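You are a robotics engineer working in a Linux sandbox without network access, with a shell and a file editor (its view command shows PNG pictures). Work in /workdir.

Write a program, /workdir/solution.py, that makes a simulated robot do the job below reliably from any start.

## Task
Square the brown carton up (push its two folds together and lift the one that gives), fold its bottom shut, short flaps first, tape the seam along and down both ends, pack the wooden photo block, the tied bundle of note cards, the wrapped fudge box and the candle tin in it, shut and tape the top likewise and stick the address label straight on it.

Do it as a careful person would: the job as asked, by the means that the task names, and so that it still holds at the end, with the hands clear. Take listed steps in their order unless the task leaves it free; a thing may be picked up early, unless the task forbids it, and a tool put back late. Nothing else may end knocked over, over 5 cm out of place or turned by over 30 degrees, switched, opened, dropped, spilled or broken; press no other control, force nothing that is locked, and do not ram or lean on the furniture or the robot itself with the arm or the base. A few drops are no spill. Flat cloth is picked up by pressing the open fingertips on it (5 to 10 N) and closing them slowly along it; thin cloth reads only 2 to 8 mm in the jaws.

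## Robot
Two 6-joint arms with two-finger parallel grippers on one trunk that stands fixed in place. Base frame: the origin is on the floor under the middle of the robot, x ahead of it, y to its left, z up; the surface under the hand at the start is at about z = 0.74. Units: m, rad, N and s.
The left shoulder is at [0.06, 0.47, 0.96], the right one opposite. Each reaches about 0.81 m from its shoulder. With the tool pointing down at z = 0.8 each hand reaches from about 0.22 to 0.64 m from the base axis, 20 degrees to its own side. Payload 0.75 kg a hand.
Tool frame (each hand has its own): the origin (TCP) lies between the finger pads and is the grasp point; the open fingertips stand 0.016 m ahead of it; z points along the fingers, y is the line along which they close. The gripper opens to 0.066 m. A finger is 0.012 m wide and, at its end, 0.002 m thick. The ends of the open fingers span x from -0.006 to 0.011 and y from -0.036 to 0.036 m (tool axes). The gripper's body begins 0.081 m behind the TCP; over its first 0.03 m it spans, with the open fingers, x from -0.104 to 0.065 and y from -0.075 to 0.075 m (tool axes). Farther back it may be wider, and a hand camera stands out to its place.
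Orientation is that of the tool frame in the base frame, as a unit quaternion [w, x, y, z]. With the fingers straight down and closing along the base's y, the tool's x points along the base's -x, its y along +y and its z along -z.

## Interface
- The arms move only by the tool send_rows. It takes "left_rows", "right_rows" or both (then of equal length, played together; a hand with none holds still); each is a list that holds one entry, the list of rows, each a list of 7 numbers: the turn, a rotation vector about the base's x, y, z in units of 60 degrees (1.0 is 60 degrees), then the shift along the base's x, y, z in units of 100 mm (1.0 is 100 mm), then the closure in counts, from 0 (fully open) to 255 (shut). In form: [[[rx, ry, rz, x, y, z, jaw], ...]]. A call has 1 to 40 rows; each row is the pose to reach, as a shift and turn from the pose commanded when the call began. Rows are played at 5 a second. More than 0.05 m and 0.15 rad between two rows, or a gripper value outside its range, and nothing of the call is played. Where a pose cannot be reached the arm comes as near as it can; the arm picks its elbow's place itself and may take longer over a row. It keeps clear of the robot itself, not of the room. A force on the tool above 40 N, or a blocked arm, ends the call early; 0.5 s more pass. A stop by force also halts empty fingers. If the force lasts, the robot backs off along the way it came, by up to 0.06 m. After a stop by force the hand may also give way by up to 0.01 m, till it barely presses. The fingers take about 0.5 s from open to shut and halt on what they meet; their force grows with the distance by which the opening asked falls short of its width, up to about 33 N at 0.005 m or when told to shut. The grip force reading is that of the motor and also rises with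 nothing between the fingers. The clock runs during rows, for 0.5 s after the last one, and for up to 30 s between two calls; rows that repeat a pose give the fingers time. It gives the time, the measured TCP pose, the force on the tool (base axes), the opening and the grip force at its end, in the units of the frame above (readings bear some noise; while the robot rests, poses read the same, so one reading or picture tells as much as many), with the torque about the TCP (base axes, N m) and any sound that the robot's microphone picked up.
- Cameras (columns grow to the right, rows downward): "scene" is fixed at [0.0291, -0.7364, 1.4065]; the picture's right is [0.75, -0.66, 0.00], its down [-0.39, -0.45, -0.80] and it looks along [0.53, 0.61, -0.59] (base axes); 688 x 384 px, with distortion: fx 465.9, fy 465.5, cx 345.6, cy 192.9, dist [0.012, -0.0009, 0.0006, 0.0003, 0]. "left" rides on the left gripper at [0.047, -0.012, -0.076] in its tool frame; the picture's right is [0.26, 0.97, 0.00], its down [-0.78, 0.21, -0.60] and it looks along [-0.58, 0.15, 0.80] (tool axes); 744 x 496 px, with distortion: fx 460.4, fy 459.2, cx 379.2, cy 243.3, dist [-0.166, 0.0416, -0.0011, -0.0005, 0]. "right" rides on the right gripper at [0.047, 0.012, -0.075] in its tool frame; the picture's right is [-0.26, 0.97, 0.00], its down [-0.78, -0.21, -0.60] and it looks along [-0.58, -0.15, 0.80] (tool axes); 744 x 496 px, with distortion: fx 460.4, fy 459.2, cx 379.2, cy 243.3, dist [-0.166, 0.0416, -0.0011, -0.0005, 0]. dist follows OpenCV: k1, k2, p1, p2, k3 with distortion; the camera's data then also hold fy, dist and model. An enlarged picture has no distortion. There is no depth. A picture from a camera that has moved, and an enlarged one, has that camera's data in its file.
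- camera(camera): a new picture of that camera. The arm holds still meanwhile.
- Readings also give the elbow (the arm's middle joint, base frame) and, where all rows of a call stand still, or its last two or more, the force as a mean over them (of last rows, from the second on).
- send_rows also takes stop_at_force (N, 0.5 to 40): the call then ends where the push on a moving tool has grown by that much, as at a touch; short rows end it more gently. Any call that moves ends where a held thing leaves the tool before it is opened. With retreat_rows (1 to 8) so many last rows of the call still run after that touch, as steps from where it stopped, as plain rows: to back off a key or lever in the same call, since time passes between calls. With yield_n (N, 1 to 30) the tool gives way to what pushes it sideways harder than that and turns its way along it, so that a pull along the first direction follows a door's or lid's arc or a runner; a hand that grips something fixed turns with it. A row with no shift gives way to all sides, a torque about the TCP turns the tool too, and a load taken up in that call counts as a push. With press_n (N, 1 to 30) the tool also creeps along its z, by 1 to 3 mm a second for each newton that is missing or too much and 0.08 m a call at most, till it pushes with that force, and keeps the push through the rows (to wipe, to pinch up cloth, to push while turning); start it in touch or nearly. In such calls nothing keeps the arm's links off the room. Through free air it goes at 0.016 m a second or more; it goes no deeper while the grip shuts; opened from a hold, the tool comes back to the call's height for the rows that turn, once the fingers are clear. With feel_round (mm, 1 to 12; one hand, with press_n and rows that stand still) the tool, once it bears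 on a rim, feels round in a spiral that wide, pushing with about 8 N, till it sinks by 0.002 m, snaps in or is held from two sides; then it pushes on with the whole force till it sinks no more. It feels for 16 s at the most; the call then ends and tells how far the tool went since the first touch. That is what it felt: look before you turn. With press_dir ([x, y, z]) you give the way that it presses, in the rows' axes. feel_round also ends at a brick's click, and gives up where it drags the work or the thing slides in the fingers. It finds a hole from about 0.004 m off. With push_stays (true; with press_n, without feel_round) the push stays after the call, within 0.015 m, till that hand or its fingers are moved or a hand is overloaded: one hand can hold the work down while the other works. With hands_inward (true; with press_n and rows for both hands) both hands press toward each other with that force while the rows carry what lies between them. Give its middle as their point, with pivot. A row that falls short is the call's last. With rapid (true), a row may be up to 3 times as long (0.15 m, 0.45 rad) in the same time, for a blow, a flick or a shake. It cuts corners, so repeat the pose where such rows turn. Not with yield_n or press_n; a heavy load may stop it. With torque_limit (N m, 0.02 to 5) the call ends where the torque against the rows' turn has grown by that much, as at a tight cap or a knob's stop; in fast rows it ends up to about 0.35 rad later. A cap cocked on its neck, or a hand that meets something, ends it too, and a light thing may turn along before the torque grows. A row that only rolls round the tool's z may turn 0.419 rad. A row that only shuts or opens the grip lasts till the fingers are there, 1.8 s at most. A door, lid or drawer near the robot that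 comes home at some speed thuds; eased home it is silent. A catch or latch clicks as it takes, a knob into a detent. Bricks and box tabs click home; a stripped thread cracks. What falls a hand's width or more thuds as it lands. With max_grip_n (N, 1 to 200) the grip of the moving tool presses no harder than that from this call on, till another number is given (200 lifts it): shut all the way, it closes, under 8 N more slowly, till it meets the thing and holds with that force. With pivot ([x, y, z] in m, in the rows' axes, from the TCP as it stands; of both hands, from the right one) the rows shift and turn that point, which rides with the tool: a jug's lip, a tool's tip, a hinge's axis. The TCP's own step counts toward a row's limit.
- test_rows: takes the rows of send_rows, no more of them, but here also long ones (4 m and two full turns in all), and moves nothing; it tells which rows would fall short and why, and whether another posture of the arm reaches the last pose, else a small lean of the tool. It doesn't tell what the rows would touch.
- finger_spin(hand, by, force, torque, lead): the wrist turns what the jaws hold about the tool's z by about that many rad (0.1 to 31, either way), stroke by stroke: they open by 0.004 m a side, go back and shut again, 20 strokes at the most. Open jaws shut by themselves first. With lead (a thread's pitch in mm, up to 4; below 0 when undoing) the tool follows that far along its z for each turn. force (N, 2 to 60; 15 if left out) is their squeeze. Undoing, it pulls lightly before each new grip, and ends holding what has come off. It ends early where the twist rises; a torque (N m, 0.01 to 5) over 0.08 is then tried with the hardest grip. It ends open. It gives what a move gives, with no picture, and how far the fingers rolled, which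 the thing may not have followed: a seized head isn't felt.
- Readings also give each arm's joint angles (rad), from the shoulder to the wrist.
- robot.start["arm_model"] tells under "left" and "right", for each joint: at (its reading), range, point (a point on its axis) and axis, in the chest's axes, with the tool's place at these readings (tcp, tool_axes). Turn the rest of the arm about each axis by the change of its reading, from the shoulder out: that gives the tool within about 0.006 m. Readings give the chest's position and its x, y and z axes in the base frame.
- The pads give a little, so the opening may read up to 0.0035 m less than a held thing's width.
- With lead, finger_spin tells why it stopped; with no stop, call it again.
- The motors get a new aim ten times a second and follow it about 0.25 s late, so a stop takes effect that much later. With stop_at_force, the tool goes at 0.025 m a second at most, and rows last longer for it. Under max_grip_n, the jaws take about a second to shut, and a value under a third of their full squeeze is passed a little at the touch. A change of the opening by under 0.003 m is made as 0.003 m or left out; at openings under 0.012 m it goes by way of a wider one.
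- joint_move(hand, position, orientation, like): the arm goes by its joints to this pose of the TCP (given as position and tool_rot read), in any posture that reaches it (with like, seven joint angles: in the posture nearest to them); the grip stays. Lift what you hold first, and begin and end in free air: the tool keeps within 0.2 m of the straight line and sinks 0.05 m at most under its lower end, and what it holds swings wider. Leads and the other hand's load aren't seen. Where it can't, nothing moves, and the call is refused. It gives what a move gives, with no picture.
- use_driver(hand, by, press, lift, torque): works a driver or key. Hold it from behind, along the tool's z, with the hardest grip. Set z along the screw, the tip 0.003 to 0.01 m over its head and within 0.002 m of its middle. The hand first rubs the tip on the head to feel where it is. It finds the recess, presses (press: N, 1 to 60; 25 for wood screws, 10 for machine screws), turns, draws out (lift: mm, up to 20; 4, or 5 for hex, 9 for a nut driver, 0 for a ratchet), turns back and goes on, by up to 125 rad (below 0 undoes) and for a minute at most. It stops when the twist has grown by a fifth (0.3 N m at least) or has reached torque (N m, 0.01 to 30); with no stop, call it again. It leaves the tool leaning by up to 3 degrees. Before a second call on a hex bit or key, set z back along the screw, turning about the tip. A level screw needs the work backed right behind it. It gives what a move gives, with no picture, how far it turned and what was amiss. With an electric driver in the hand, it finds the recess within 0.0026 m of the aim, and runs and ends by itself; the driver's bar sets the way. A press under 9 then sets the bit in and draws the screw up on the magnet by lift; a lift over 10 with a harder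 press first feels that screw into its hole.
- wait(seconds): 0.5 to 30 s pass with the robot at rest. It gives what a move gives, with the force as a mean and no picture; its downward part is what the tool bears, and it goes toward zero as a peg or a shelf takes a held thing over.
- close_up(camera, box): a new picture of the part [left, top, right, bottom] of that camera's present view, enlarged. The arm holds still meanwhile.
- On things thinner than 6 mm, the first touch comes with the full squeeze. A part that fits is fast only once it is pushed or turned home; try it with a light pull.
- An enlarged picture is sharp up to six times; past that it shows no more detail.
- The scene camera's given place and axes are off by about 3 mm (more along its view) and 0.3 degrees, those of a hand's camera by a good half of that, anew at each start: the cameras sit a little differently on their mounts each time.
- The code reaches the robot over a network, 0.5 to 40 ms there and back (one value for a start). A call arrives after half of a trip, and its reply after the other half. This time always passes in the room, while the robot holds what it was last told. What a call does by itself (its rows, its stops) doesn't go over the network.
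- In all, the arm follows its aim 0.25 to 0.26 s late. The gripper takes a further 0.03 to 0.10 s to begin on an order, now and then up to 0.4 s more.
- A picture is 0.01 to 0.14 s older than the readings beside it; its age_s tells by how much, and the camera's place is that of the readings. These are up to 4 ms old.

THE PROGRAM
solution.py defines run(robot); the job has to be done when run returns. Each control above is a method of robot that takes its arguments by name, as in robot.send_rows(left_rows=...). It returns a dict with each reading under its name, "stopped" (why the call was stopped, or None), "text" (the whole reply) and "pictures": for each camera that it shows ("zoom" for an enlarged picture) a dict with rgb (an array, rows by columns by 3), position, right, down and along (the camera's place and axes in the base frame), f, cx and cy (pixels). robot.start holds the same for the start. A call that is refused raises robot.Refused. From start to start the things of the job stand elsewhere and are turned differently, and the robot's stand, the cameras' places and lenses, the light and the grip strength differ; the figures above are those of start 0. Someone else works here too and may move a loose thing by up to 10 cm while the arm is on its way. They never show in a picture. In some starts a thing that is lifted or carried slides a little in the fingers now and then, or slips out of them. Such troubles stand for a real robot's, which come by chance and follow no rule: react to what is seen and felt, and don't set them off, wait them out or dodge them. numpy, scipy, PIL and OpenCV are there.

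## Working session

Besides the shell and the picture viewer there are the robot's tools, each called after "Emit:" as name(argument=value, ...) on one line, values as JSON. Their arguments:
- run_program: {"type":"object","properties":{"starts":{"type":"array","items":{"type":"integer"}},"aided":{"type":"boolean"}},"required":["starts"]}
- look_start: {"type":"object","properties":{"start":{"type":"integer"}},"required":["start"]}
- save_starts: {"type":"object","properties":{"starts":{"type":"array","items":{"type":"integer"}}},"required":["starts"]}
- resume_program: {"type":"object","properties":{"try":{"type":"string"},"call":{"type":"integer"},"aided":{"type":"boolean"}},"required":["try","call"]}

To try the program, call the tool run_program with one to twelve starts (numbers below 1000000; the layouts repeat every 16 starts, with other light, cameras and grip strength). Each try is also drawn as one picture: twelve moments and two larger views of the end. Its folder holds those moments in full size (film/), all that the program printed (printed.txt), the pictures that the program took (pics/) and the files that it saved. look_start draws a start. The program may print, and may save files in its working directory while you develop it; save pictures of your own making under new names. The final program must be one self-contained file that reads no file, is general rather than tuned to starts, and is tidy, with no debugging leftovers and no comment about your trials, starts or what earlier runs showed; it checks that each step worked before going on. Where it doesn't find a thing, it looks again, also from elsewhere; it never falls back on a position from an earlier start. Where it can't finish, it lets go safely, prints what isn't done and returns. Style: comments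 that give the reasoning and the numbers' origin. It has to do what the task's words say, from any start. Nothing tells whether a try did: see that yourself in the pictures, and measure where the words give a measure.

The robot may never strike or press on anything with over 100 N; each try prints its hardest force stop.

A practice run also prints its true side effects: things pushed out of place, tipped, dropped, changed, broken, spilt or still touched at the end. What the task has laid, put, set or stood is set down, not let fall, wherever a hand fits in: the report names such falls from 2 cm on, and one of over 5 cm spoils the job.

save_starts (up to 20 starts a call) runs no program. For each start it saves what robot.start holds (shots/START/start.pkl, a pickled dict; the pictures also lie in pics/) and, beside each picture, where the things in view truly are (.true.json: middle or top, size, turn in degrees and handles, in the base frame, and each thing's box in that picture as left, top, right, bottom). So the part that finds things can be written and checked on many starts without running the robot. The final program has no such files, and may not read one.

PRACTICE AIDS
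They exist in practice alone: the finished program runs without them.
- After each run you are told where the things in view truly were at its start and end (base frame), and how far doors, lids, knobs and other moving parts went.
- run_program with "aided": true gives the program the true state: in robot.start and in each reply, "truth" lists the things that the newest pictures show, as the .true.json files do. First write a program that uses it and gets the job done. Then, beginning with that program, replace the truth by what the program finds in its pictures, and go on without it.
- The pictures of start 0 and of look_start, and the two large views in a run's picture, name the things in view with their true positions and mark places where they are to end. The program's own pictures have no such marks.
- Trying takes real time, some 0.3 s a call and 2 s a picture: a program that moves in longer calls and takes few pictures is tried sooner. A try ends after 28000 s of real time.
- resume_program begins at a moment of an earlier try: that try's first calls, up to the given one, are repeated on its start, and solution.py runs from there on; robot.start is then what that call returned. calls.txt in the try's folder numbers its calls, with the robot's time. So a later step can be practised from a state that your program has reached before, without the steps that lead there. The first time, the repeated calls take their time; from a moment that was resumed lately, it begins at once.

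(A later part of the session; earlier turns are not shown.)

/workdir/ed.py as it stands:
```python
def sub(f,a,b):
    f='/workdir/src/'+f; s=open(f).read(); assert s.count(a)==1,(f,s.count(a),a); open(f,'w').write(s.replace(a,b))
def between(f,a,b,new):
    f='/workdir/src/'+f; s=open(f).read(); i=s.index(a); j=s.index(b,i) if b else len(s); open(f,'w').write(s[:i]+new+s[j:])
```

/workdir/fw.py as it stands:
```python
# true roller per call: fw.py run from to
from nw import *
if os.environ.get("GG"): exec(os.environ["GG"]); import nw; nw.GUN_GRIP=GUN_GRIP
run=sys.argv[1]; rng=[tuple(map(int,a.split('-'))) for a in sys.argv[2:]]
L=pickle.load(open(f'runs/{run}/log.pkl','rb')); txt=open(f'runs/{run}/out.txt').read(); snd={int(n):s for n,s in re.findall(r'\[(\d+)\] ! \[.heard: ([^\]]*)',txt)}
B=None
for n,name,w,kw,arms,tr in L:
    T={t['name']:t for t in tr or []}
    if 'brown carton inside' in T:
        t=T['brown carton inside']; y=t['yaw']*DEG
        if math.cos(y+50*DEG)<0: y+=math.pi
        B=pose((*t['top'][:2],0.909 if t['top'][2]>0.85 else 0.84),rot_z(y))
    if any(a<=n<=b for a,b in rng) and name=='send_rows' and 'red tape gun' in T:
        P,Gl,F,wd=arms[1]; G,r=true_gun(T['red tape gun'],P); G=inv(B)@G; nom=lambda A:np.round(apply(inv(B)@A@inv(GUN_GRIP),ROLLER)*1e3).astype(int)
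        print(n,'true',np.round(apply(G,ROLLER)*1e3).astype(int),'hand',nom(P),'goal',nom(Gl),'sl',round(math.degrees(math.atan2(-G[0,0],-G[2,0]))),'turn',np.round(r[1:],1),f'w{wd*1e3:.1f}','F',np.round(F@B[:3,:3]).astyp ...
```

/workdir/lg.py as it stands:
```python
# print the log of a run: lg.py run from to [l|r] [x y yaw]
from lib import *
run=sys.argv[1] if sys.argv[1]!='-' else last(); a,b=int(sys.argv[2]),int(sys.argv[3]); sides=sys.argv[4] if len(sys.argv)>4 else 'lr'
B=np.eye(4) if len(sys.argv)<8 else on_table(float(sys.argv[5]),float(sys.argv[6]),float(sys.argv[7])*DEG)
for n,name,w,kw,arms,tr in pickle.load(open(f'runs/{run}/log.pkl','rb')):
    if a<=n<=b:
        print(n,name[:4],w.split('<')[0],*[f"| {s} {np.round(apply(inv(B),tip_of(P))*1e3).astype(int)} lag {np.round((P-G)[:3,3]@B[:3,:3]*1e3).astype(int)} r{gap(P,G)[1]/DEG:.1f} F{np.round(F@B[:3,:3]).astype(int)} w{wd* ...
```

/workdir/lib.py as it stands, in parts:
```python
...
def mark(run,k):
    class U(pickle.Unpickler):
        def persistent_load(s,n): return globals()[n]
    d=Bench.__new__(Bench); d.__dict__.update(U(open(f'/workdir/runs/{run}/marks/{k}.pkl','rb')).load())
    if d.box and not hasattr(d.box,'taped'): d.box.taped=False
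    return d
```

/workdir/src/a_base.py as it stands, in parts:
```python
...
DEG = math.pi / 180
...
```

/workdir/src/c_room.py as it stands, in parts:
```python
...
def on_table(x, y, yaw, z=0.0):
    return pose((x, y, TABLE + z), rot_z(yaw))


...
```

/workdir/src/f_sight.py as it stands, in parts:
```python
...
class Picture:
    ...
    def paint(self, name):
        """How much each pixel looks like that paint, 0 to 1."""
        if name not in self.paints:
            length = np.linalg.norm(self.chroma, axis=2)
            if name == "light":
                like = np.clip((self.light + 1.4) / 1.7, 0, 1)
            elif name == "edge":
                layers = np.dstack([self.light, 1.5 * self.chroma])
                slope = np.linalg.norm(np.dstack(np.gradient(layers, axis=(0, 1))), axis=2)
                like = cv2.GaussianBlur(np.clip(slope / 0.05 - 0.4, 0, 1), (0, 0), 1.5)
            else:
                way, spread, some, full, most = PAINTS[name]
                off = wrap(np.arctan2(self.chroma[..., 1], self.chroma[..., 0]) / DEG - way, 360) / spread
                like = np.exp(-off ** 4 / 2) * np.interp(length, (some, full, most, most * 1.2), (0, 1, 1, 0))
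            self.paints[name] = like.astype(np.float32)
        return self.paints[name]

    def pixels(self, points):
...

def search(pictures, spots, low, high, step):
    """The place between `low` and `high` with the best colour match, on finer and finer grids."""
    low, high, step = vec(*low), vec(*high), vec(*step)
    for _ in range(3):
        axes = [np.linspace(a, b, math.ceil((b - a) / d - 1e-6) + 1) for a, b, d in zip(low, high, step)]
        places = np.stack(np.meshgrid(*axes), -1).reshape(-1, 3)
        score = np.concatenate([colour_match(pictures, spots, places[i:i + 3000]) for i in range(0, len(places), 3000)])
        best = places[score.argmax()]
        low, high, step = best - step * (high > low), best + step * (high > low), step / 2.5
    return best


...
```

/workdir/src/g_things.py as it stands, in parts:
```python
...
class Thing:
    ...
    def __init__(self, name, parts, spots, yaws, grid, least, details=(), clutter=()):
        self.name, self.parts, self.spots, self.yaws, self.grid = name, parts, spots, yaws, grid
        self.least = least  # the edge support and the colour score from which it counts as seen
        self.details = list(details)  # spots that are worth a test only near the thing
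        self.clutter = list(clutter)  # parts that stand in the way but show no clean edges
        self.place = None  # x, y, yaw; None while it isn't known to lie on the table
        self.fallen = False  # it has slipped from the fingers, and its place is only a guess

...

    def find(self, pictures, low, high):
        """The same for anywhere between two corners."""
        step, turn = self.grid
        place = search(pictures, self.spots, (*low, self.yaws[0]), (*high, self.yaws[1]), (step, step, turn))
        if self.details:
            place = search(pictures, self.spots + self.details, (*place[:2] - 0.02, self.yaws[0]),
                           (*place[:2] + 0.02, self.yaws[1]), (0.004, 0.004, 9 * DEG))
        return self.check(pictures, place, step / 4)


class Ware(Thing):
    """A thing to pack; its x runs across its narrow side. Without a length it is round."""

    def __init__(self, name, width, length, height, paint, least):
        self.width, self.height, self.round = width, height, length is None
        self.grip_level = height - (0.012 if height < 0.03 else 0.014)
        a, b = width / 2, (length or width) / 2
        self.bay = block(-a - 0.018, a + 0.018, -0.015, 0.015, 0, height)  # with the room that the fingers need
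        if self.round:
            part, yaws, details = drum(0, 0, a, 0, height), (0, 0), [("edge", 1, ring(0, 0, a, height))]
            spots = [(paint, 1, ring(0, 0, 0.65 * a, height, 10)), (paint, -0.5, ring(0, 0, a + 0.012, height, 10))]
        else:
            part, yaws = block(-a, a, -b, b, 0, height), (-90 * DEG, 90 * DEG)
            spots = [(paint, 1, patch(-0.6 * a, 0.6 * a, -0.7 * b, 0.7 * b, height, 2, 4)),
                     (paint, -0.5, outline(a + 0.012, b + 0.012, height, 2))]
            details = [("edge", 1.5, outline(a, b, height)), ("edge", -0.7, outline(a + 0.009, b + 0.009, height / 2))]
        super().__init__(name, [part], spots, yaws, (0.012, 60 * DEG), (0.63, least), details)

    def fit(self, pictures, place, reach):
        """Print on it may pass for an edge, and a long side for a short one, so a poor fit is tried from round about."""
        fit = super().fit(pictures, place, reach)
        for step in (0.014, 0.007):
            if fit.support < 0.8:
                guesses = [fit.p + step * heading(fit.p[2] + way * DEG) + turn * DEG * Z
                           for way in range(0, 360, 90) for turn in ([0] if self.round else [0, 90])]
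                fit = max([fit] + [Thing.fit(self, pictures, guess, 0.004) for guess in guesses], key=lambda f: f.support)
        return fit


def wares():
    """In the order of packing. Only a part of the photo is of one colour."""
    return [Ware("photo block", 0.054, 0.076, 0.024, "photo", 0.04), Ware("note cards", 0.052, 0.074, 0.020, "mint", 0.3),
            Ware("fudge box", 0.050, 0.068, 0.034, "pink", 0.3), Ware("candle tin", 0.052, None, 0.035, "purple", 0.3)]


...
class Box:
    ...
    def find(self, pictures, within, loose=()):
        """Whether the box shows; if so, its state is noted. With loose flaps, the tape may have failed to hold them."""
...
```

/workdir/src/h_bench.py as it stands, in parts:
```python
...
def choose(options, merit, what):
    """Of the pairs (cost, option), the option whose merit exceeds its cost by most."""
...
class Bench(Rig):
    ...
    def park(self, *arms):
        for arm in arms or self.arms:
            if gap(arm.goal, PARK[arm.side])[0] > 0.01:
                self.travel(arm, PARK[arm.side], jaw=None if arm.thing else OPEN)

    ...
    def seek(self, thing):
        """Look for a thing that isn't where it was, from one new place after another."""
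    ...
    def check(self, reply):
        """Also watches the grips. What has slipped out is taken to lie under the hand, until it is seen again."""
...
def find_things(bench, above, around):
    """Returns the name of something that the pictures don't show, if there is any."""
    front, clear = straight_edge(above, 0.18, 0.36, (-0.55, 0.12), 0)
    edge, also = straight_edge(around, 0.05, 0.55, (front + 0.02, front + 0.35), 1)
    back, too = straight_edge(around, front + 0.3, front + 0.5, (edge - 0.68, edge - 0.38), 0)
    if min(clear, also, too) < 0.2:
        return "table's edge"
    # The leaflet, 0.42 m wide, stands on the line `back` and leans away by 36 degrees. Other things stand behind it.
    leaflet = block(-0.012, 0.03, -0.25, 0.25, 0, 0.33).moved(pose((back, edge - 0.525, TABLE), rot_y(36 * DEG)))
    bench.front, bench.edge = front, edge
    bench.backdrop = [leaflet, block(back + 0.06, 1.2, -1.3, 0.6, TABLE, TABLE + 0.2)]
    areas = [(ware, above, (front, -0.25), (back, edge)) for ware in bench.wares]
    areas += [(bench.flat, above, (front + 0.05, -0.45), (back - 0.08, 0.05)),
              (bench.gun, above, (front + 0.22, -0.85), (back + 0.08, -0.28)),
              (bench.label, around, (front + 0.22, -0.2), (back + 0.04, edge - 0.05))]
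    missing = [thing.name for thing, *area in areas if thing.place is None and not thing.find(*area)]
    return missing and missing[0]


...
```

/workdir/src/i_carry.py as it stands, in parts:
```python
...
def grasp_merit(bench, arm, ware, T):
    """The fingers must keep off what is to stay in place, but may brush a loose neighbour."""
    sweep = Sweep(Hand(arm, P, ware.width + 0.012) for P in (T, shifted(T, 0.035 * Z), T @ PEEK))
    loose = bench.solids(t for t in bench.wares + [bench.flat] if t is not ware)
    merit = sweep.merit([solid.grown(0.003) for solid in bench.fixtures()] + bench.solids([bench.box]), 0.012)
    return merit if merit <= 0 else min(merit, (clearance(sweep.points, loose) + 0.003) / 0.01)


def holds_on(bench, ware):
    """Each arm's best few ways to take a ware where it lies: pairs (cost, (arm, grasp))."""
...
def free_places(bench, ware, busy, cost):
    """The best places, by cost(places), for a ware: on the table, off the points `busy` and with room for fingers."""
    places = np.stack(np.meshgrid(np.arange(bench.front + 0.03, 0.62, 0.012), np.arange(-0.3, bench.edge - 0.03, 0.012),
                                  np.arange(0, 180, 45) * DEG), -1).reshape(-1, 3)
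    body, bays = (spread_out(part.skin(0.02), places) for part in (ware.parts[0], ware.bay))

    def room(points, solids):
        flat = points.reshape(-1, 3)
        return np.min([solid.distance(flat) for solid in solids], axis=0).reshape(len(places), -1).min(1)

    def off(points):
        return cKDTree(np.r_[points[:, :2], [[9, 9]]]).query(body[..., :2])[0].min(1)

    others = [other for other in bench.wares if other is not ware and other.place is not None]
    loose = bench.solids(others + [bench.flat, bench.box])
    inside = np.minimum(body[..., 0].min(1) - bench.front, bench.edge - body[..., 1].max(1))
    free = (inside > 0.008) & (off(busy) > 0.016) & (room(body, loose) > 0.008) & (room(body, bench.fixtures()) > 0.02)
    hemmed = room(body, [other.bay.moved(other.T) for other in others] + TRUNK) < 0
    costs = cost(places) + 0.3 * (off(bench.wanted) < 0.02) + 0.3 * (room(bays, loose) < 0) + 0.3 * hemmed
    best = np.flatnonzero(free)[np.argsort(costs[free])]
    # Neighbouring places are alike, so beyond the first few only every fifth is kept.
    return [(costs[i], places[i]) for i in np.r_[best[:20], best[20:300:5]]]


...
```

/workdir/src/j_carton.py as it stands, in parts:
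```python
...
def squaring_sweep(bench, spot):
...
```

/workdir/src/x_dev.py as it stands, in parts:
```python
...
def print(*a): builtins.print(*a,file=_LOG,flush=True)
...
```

```bash
cd /workdir && awk -F'[][]' '($2>=505 && $2<=820) || /mark/' runs/102_start82/out.txt | grep -vE "see_wares" | cut -c1-215 | tail -48
```

```text
== mark 6 call 222 t 471
== mark 7 call 258 t 596
== mark 8 call 342 t 818
== mark 9 call 386 t 924
== mark 10 call 432 t 1066
[511]   saw box [ 0.406 -0.266] [-51.  92.  -0.  -3. -63. -61.] sup 0.79 err [-0.4 -1.4] 0.7 | bb=90 bt=-62 fb=90 ft=-62 lb=90 lw=88 rb=90 @find<see_box<pack
[515]   saw note cards [ 0.354 -0.022 90.11 ] sup 0.89 col 0.85 err [-3.6  1.4] 0.1 @confirm<pick_up<pack
[519]   right holds note cards w=0.0515
[521] ! ['heard: thud', 'stopped in row 4 (right hand): the held thing left the tool; the commanded pose is now the measured one'] @ pack<pack_all
[521] RETRY: a move ended early: stopped in row 4 (right hand): the held thing left the tool; the commanded pose is now the measured one
[522] ! ['stopped (right hand): the held thing left the tool; the commanded pose is now the measured one'] @ jump<regain
[526]   saw note cards [  0.354  -0.021 -89.926] sup 0.89 col 0.87 err [-2.6  1. ] 0.1 @find<seek<find_fallen
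[533]   saw box [ 0.406 -0.266] [-51.  91.  -0.  -2. -63. -62.] sup 0.81 err [-0.5 -1.3] 0.7 | bb=90 bt=-62 fb=90 ft=-62 lb=90 lw=88 rb=90 @find<see_box<pack
[536]   saw note cards [  0.355  -0.02  -89.915] sup 0.90 col 0.77 err [-2.   1.6] 0.1 @confirm<pick_up<pack
[540]   right holds note cards w=0.0515
[569]   saw fudge box [ 0.592  0.266 89.915] sup 0.91 col 0.87 err [-4.3  0.7] -0.1 @confirm<pick_up<move_ware
[574]   left holds fudge box w=0.0497
[590]   saw box [ 0.41  -0.271] [-51.  91.   0.  -4. -63. -61.] sup 0.79 err [-0.9 -1. ] 1.0 | bb=90 bt=-62 fb=90 ft=-62 lb=90 lw=88 rb=90 @find<see_box<pack
[594]   saw fudge box [ 0.365 -0.022 90.164] sup 0.91 col 0.79 err [-2.6  1.4] 0.2 @confirm<pick_up<pack
[599]   right holds fudge box w=0.0497
[618]   saw candle tin [0.488 0.222 0.   ] sup 0.90 col 0.86 err [-4.6  0.1] -71.0 @confirm<pick_up<move_ware
[622]   left holds candle tin w=0.0511
[636]   saw box [ 0.41  -0.271] [-51.  91.  -0.  -3. -63. -61.] sup 0.81 err [-1.1 -1.1] 0.9 | bb=90 bt=-62 fb=90 ft=-62 lb=90 lw=88 rb=90 @find<see_box<pack
[639]   saw candle tin [  0.344  -0.034 135.   ] sup 0.88 col 0.87 err [-2.9  1.1] -71.0 @confirm<pick_up<pack
[642]   right holds candle tin w=0.0508
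[661] spy  [  0.411  -0.27  -52.   ] bb=90 bt=-62 fb=90 ft=-62 lb=90 lw=88 rb=90
== mark 11 call 661 t 1494
[674]   saw box [ 0.393 -0.042] [-51.  91.   0.  -3. -63. -61.] sup 0.83 err [-1.5 -1. ] -0.2 | bb=90 bt=-62 fb=90 ft=-62 lb=90 lw=88 rb=90 @find<see_box<pull_box
[675] spy  [  0.394  -0.041 -51.   ] bb=90 bt=-62 fb=90 ft=-62 lb=90 lw=88 rb=90
== mark 12 call 675 t 1522
[692]   saw box [ 0.392 -0.042] [-52.  92.  88.  91. -63. -60.] sup 0.90 err [-1.7 -0.9] 0.4 | bb=90 bt=-62 fb=90 ft=-62 lb=90 lt=87 lw=88 rb=90 rt=89 @find<see_box<fold_short_flaps
[712]   saw box [ 0.388 -0.045] [-47.  92.  87.  90.  47.  44.] sup 0.95 err [-2.2 -1.2] 0.1 | bb=90 bt=46 fb=90 ft=44 lb=90 lt=88 lw=88 rb=90 rt=89 @find<see_box<fold_long_flaps
[713] spy  [  0.39   -0.044 -47.   ] bb=90 bt=46 fb=90 ft=44 lb=90 lt=88 lw=88 rb=90 rt=89
== mark 13 call 713 t 1653
[717]   saw tape gun [ 0.645 -0.478 21.483] sup 0.92 col 2.45 err [-4.4 -2.3] -0.5 @confirm<take_gun<tape_once
[724]   right holds tape gun w=0.023
[732]   saw box [ 0.388 -0.045] [-47.  91.  85.  89.  47.  44.] sup 0.95 err [-2.3 -1. ] 0.2 | bb=90 bt=46 fb=90 ft=44 lb=90 lt=88 lw=88 rb=90 rt=89 @find<see_box<lay_tape
[738]   gun roller off [ 1.4 -3.1 -0.7] w=0.022
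[742] ! ['heard: rip'] @ roll_tape<lay_tape
[762] ! ['heard: snap'] @ roll_tape<lay_tape
[812]   NOT box [ 0.356 -0.073] [-20.  91.  90.  90.  90.  90.] sup 0.12 err [-301.7  151.1] -33.4 | bb=90 bt=46 fb=90 ft=20 lb=90 lt=86 lw=89 rb=90 rt=102 @find<see_box<check_tape
[814]   NOT box [ 0.592 -0.193] [-7. 40. 93. 88. 50. 62.] sup 0.22 err [-65.8  30.6] -20.1 | bb=90 bt=46 fb=90 ft=20 lb=90 lt=86 lw=89 rb=90 rt=102 @find<see_box<check_tape
[814]   NOT box [ 0.576 -0.186] [ 0. 42. 89. 94. 24. 93.] sup 0.20 err [-81.7  38. ] -12.9 | bb=90 bt=46 fb=90 ft=20 lb=90 lt=86 lw=89 rb=90 rt=102 @find<see_box<check_tape
[817]   NOT box [0.275 0.024] [-85.  58.  90.  90.  91.  85.] sup 0.19 err [-383.3  247.6] 81.8 | bb=90 bt=46 fb=90 ft=20 lb=90 lt=86 lw=89 rb=90 rt=102 @find<see_box<check_tape
[817]   NOT box [0.271 0.075] [-72.  93.  90.  90.  80.  91.] sup 0.22 err [-387.   299.4] -84.6 | bb=90 bt=46 fb=90 ft=20 lb=90 lt=86 lw=89 rb=90 rt=102 @find<see_box<check_tape
[817] RETRY: the box can't be made out
[820]   NOT tape gun [ 0.648 -0.474 23.856] sup 0.11 col 0.63 err [-40.7 -91.8] -15.1 @confirm<take_gun<tape_once
[820]   NOT tape gun [  0.632  -0.507 -27.486] sup 0.49 col 1.63 err [ -57.1 -124.4] -66.5 @find<confirm<take_gun
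```

```bash
cd /workdir && export OMP_NUM_THREADS=1 OPENBLAS_NUM_THREADS=1; python fw.py 102_start82 741-790 | cut -c1-150 | awk 'NR<=3 || (NR>=7 && NR<=12) || NR>=16'; python lg.py 102_start82 790 810 r | cut -c1-120; awk -F'[][]' '($2>=738 && $2<=812)' runs/102_start82/out.txt | cut -c1-150; grep -n -i "heard" runs/102_start82/printed.txt | head
```

```text
741 true [203  -5 -49] hand [204  -7 -43] goal [202  -2 -39] sl 1 turn [ 1.  -0.9] w22.0 F [ 0  0 -2] box [390 -44] 
742 true [117   8 -87] hand [166   9 -31] goal [142  -3 -51] sl 43 turn [-4.7  0.4] w21.8 F [ 3 -1  9] box [390 -44] rip'
743 true [118   8 -92] hand [151  15 -18] goal [118  -3 -52] sl 41 turn [-6.6  7. ] w23.0 F [15  4 13] box [390 -44] 
747 true [119   2 -65] hand [119  -5  23] goal [120  -3  28] sl 21 turn [-1.6  9.2] w23.8 F [ 4  4 -8] box [390 -44] 
748 true [123   3 -68] hand [104  -4  19] goal [90 -3 25] sl 9 turn [-1.4  9.7] w23.6 F [ 6  5 -7] box [390 -44] 
749 true [123  -8 -91] hand [102 -11  -5] goal [90 -3 12] sl 8 turn [-1.9  9.7] w23.6 F [ 3  0 -2] box [390 -44] 
750 true [121  -3 -93] hand [103  -5  -7] goal [90 -3 -2] sl 9 turn [-2.6  9. ] w23.6 F [ 2 -2  5] box [390 -44] 
751 true [121  -2 -91] hand [ 85  -4 -10] goal [60 -3 -5] sl -2 turn [-2.5  9.8] w23.9 F [4 3 0] box [390 -44] 
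752 true [121   0 -62] hand [121  -4  26] goal [120  -3  28] sl 21 turn [-2.3  9.1] w23.6 F [-3 -5 -3] box [390 -44] 
756 true [124  -4 -92] hand [71 -4 -7] goal [45 -3 -2] sl -6 turn [-2.8 13.3] w24.8 F [6 4 0] box [390 -44] 
757 true [124  -2 -90] hand [ 58  -5 -13] goal [32  1 -2] sl -14 turn [-1.8 14.2] w25.0 F [ 5 -2 -5] box [390 -44] 
758 true [ 53   2 -91] hand [ 41  -4 -11] goal [32  1 -2] sl -1 turn [-1.4  2.3] w22.0 F [ 2 -1 -5] box [390 -44] 
759 true [ 47   1 -90] hand [ 40  -4 -11] goal [32  1 -2] sl 0 turn [-1.9  1.1] w21.8 F [ 0 -1 -6] box [390 -44] 
760 true [ 52  -1 -91] hand [ 42  -4 -11] goal [32  1 -2] sl -1 turn [-2.3  2.1] w21.8 F [ 1 -1 -5] box [390 -44] 
761 true [ 46   0 -90] hand [ 40  -4 -11] goal [32  1 -2] sl 0 turn [-1.9  1.2] w21.8 F [ 1 -1 -5] box [390 -44] 
762 true [ 52 -23 -90] hand [ 15  -5 -16] goal [-8  1 -1] sl -17 turn [-6.4  3.9] w22.3 F [ 7 -6 -1] box [390 -44] snap'
763 true [ 84 -48 -58] hand [  0  -3 -21] goal [-49   0  -5] sl -42 turn [-11.2  11.7] w24.3 F [15 -8 -2] box [390 -44] 
764 true [ 52 -17  16] hand [-64   5 -10] goal [-94   0  -5] sl -73 turn [-6.5 19. ] w27.5 F [11 -2  3] box [390 -44] 
765 true [29 11 19] hand [-76  10  14] goal [-124    0   16] sl -72 turn [-1.5 11.5] w24.5 F [17 -6 -2] box [390 -44] 
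766 true [29 15 29] hand [-83  14  -3] goal [-125    0  -18] sl -80 turn [-1.6 16.3] w26.1 F [12 -4  4] box [390 -44] 
767 true [29 22 24] hand [-75  10  12] goal [-116    0    6] sl -77 turn [ 0.1 10.8] w24.1 F [-2  4 -3] box [390 -44] 
768 true [29 24 23] hand [-75  10  12] goal [-116    0   -1] sl -77 turn [ 0.5 10.4] w23.9 F [ 5 -3  3] box [390 -44] 
769 true [30 24 27] hand [-76  14   7] goal [-116    0  -17] sl -80 turn [-0.2 11.7] w24.5 F [ 5 -4  6] box [390 -44] 
770 true [29 25 23] hand [-81  14   1] goal [-116    0  -27] sl -78 turn [-0.1 13.9] w25.0 F [-3  3  3] box [390 -44] 
771 true [31 27 13] hand [-86  13  -2] goal [-115    0  -24] sl -71 turn [-0.3 16.1] w25.9 F [-6  4  2] box [390 -44] 
772 true [37 26 13] hand [-82  13  -1] goal [-115    0  -24] sl -69 turn [-0.6 17.6] w26.3 F [-4  4  3] box [390 -44] 
773 true [41 27 11] hand [-83  13   0] goal [-115    0  -24] sl -66 turn [-0.2 18.6] w27.0 F [-4  3  3] box [390 -44] 
774 true [52 15  2] hand [-75  13  -6] goal [-115    0  -24] sl -64 turn [-2.1 20.4] w27.7 F [-3  3  2] box [390 -44] 
775 true [54 14  0] hand [-75  13  -4] goal [-115    0  -24] sl -61 turn [-2.7 21.1] w27.9 F [-2  1  3] box [390 -44] 
776 true [54 14 -3] hand [-78  14  -1] goal [-114    0  -24] sl -58 turn [-2.9 21.7] w28.4 F [-4  3  4] box [390 -44] 
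777 true [46 12 12] hand [-72  11  -2] goal [-115    0  -15] sl -70 turn [-2.  16.8] w26.5 F [ 6 -4  2] box [390 -44] 
778 true [46 11  9] hand [-75  12  -1] goal [-115    0  -15] sl -68 turn [-2.5 17.7] w26.3 F [-2  4  0] box [390 -44] 
779 true [47 10  3] hand [-73  12   0] goal [-115    0  -15] sl -64 turn [-3.1 17.3] w26.5 F [-3  3  1] box [390 -44] 
780 true [49  8  0] hand [-73  13   2] goal [-115    0  -15] sl -61 turn [-3.6 18. ] w26.6 F [-2  3  2] box [390 -44] 
781 true [50  6 -1] hand [-75  12   4] goal [-115    0  -15] sl -59 turn [-4.2 19. ] w27.0 F [-4  2  3] box [390 -44] 
782 true [50  7 -2] hand [-77  14   8] goal [-114    0  -15] sl -56 turn [-4.6 20.1] w27.5 F [-4  2  4] box [390 -44] 
783 true [40  5  9] hand [-74  11   5] goal [-115    0   -5] sl -67 turn [-3.7 15. ] w25.4 F [ 5 -4  2] box [390 -44] 
784 true [40  4  6] hand [-74  11   6] goal [-115    0   -5] sl -66 turn [-4.  14.9] w25.4 F [-4  4 -2] box [390 -44] 
785 true [41 -1  1] hand [-72  10   8] goal [-115    0   -5] sl -62 turn [-4.9 15. ] w25.6 F [-3  4 -1] box [390 -44] 
786 true [42 -2 -1] hand [-73  12  11] goal [-115    0   -5] sl -59 turn [-5.7 15.5] w25.7 F [-3  3  0] box [390 -44] 
787 true [42 -2 -2] hand [-75  12  14] goal [-115    0   -5] sl -56 turn [-6.  16.5] w26.1 F [-4  4  2] box [390 -44] 
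788 true [43  0 -1] hand [-78  13  16] goal [-114    0   -5] sl -54 turn [-5.8 18.3] w26.6 F [-4  2  4] box [390 -44] 
789 true [44 -1 -1] hand [-79  15  20] goal [-114    0   -6] sl -51 turn [-6.7 19.4] w27.2 F [-4  2  6] box [390 -44] 
790 true [43 -4  8] hand [-104   20  -23] goal [-139    0  -47] sl -68 turn [-6.6 27.5] w31.7 F [11 -4  8] box [390 -44] 
790 send roll_tape | r [277 125 978] lag [31 -9 20] r5.2 F[  4 -11   8] w32
791 send roll_tape | r [ 298   90 1066] lag [15 -7 -2] r2.2 F[ 3  4 -2] w31
792 send lay_tape | r [ 295   91 1071] lag [12 -5  2] r1.9 F[ 2  4 -1] w30
793 send park | r [ 294   91 1071] lag [12 -5  2] r1.9 F[ 3  3 -1] w30
794 send park | r [ 294   91 1071] lag [12 -6  2] r1.9 F[ 3  3 -2] w30
795 send roll_tape | r [ 386  -16 1114] lag [-5  4 -2] r0.7 F[ 1  6 -4] w22
796 join jump | r [ 386  -16 1114] lag [0 0 0] r0.2 F[ 1  5 -4] w22
797 send park | r [ 387  -17 1114] lag [0 0 0] r0.2 F[ 0  6 -4] w22
798 send return_gun | r [ 563 -208 1045] lag [ 5 -5 47] r7.2 F[-4 -3 21] w24
799 send return_gun | r [ 565 -211 1044] lag [ 7 -8 56] r8.0 F[-7 -6 26] w24
800 send move_gun | r [ 434 -483  935] lag [5 0 7] r3.4 F[-5 -2  4] w37
801 send move_gun | r [ 460 -510  766] lag [ 5  3 14] r3.3 F[-10   2  33] w27
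802 send move_gun | r [ 471 -517  765] lag [10  2 13] r2.1 F[-4  1 20] w28
803 send release | r [ 467 -520  755] lag [ 6 -1  2] r0.7 F[ 1 -1  2] w66
804 send return_gun | r [ 462 -519  831] lag [ 1  0 -1] r0.3 F[-1  0 -2] w66
805 send park | r [ 461 -472 1465] lag [-2 -2  0] r0.5 F[ 0  0 -3] w66
806 join jump | r [ 500 -469 1326] lag [-2  1  3] r0.6 F[-2  0 -3] w66
807 send park | r [ 270 -580 1047] lag [0 0 3] r0.5 F[2 0 2] w66
808 send view | r [ 360 -213 1061] lag [ 66 -64   2] r25.5 F[ 0  0 -1] w66
809 send view | r [ 291 -144 1053] lag [ 0  1 -6] r0.9 F[2 3 1] w66
810 came view | r [ 291 -144 1053] lag [ 0  1 -6] r0.9 F[2 3 1] w66
[738]   gun roller off [ 1.4 -3.1 -0.7] w=0.022
[742] ! ['heard: rip'] @ roll_tape<lay_tape
[762] ! ['heard: snap'] @ roll_tape<lay_tape
[812]   NOT box [ 0.356 -0.073] [-20.  91.  90.  90.  90.  90.] sup 0.12 err [-301.7  151.1] -33.4 | bb=90 bt=46 fb=90 ft=20 lb=90 lt=86 lw=89 rb=90 r
```

```bash
cd /workdir && export OMP_NUM_THREADS=1 OPENBLAS_NUM_THREADS=1; python - <<'E'
from ed import *
sub('f_sight.py','''                like = np.exp(-off ** 4 / 2) * np.interp(length, (some, full, most, most * 1.2), (0, 1, 1, 0))
''','''                like = np.exp(-off ** 4 / 2) * np.interp(length, (some, full, most, most * 1.2), (0, 1, 1, 0))
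            if name == "mint":  # so pale a colour is lost where the green channel is at its limit
                like = np.maximum(like, 0.8 * np.clip((self.image[..., 1] - 244) / 6, 0, 1))
''')
sub('f_sight.py','''def search(pictures, spots, low, high, step):
    """The place between `low` and `high` with the best colour match, on finer and finer grids."""''','''def search(pictures, spots, low, high, step, tried=()):
    """The place between `low` and `high`, off those tried, with the best colour match, on finer and finer grids."""''')
sub('f_sight.py','''        best = places[score.argmax()]
''','''        for place in tried:
            score -= np.linalg.norm((places - place)[:, :2], axis=1) < 0.035
        best = places[score.argmax()]
''')
between('g_things.py','''    def find(self, pictures, low, high):''','''class Ware(Thing):''','''    def find(self, pictures, low, high):
        """The same for anywhere between two corners. The three places with the likeliest colours are tried."""
        step, turn = self.grid
        self.tried = []
        for _ in range(3):
            place = search(pictures, self.spots, (*low, self.yaws[0]), (*high, self.yaws[1]), (step, step, turn), self.tried)
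            self.tried.append(place)
            if self.details:
                place = search(pictures, self.spots + self.details, (*place[:2] - 0.02, self.yaws[0]),
                               (*place[:2] + 0.02, self.yaws[1]), (0.004, 0.004, 9 * DEG))
            if self.check(pictures, place, step / 4):
                return True
        return False


''')
sub('g_things.py','''        self.fallen = False  # it has''','''        self.tried = []  # where it was last looked for, the likeliest place first
        self.fallen = False  # it has''')
sub('h_bench.py','''    missing = [thing.name for thing, *area in areas if thing.place is None and not thing.find(*area)]
    return missing and missing[0]
''','''    missing = [thing for thing, *area in areas if thing.place is None and not thing.find(*area)]
    for thing in missing:  # these get pictures of their own, round their likeliest place
        try:
            thing.place = thing.tried[0]
            bench.seek(thing)
        except Failed:
            thing.place = None
        bench.park()
    return next((thing.name for thing in missing if thing.place is None), None)
''')
sub('i_carry.py','''    # Neighbouring places are alike, so beyond the first few only every fifth is kept.
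    return [(costs[i], places[i]) for i in np.r_[best[:20], best[20:300:5]]]''','''    # Neighbouring places are alike, so beyond the first few only some are kept. The poorer ones are for a hand that
    # doesn't reach the best.
    return [(costs[i], places[i]) for i in np.r_[best[:20], best[20:300:5], best[300::len(best) // 100 + 1]]]''')
E
grep -n "class Ware" src/g_things.py; python - <<'E'
from lib import *
d=mark('102_start86',4); w=d.wares[1]
sw=squaring_sweep(d,d.spots['flat']); places=free_places(d,w,sw.low,lambda p:0.5*(d.edge-p[:,1])); print(len(places))
t=time.time()
options = [(a + b, (*hold, place)) for a, hold in holds_on(d, w) for b, place in places]
def merit(option):
    arm, G, place = option
    return 1.4 * grasp_merit(d, arm, w, on_table(*place) @ G) - 0.4
o=choose(options,merit,'x'); print(o[0].side,o[2],time.time()-t, [x.place for x in d.wares])
E
cat ws.py
```

```text
80:class Ware(Thing):
100
right [0.338  0.108  2.3562] 0.12994074821472168 [array([0.4919, 0.2183, 1.5647]), array([ 0.4929, -0.0663,  1.334 ]), array([0.5758, 0.2311, 1.5655]), array([0.481 , 0.0612, 0.    ])]
import re,glob,sys,collections,numpy as np
rows=collections.defaultdict(list)
for f in sorted(glob.glob('runs/*/out.txt')):
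    if int(f[5:8])<int(sys.argv[1]): continue
    for l in open(f):
        m=re.match(r'\[(\d+)\]\s+(saw|NOT) (photo block|note cards|fudge box|candle tin) \[.*?\] sup ([\d.]+) col ([-\d.]+) err \[\s*([-\d.]+)\s+([-\d.]+)\s*\] ([-\d.]+) @(.*)',l)
        if m:
            n,s,name,sup,col,ex,ey,a,w=m.groups(); good=np.hypot(float(ex),float(ey))<9 and (abs(float(a))<6 or name=='candle tin')
            rows[name,good].append((float(sup),float(col),f[5:16],n,s,ex,ey,a,w.split('<')[1]))
for k in sorted(rows):
    r=sorted(rows[k],reverse=not k[1]); print(k,len(r))
    for x in r[:9]: print('    ',*x)
```

```bash
cd /workdir; ls; wc -l src/*; cat build.sh; ls runs | tail -15
```

```text
bl.py
bt.py
build.sh
chk.py
dall.sh
db.pkl
des.py
df.py
dry.py
dup.py
dv.py
ed.py
ends.py
ex
film.py
fit.py
fw.py
fw2.py
fw3.py
g.py
gl.py
gunlib.py
last.sh
lat.py
layouts.py
legs.py
lg.py
lib.py
mk.sh
mkdb.py
mont.py
nf.py
nw.py
old
orth.py
pics
runs
s1.py
s2.py
s3.py
s4.py
s5.py
s6.py
sfm.py
shots
solution.py
sq.py
src
start0
stiff.py
t1.py
t2.py
t3.py
t4.py
t5.py
t6.py
t7.py
t8.py
t9.py
tr.py
tw.py
v
vw.py
vz.py
ws.py
   121 src/a_base.py
    30 src/b_cam.py
    68 src/c_kin.py
   119 src/c_room.py
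   266 src/d_arm.py
   188 src/e_calib.py
   169 src/f_sight.py
   273 src/g_things.py
   354 src/h_bench.py
   179 src/i_carry.py
   416 src/j_carton.py
   286 src/k_tape.py
   108 src/l_pack.py
   119 src/m_label.py
   101 src/w_main.py
   106 src/x_dev.py
  2903 total
#!/bin/bash
cd /workdir; cat src/[a-w]_*.py src/x_dev.py $1 > solution.py; python3 -c "compile(open('solution.py').read(),'s','exec')"
python3 dup.py
101_start77
101_start78
101_start79
102_start67
102_start73
102_start80
102_start81
102_start82
102_start83
102_start84
102_start85
102_start86
102_start87
102_start88
102_start89
```

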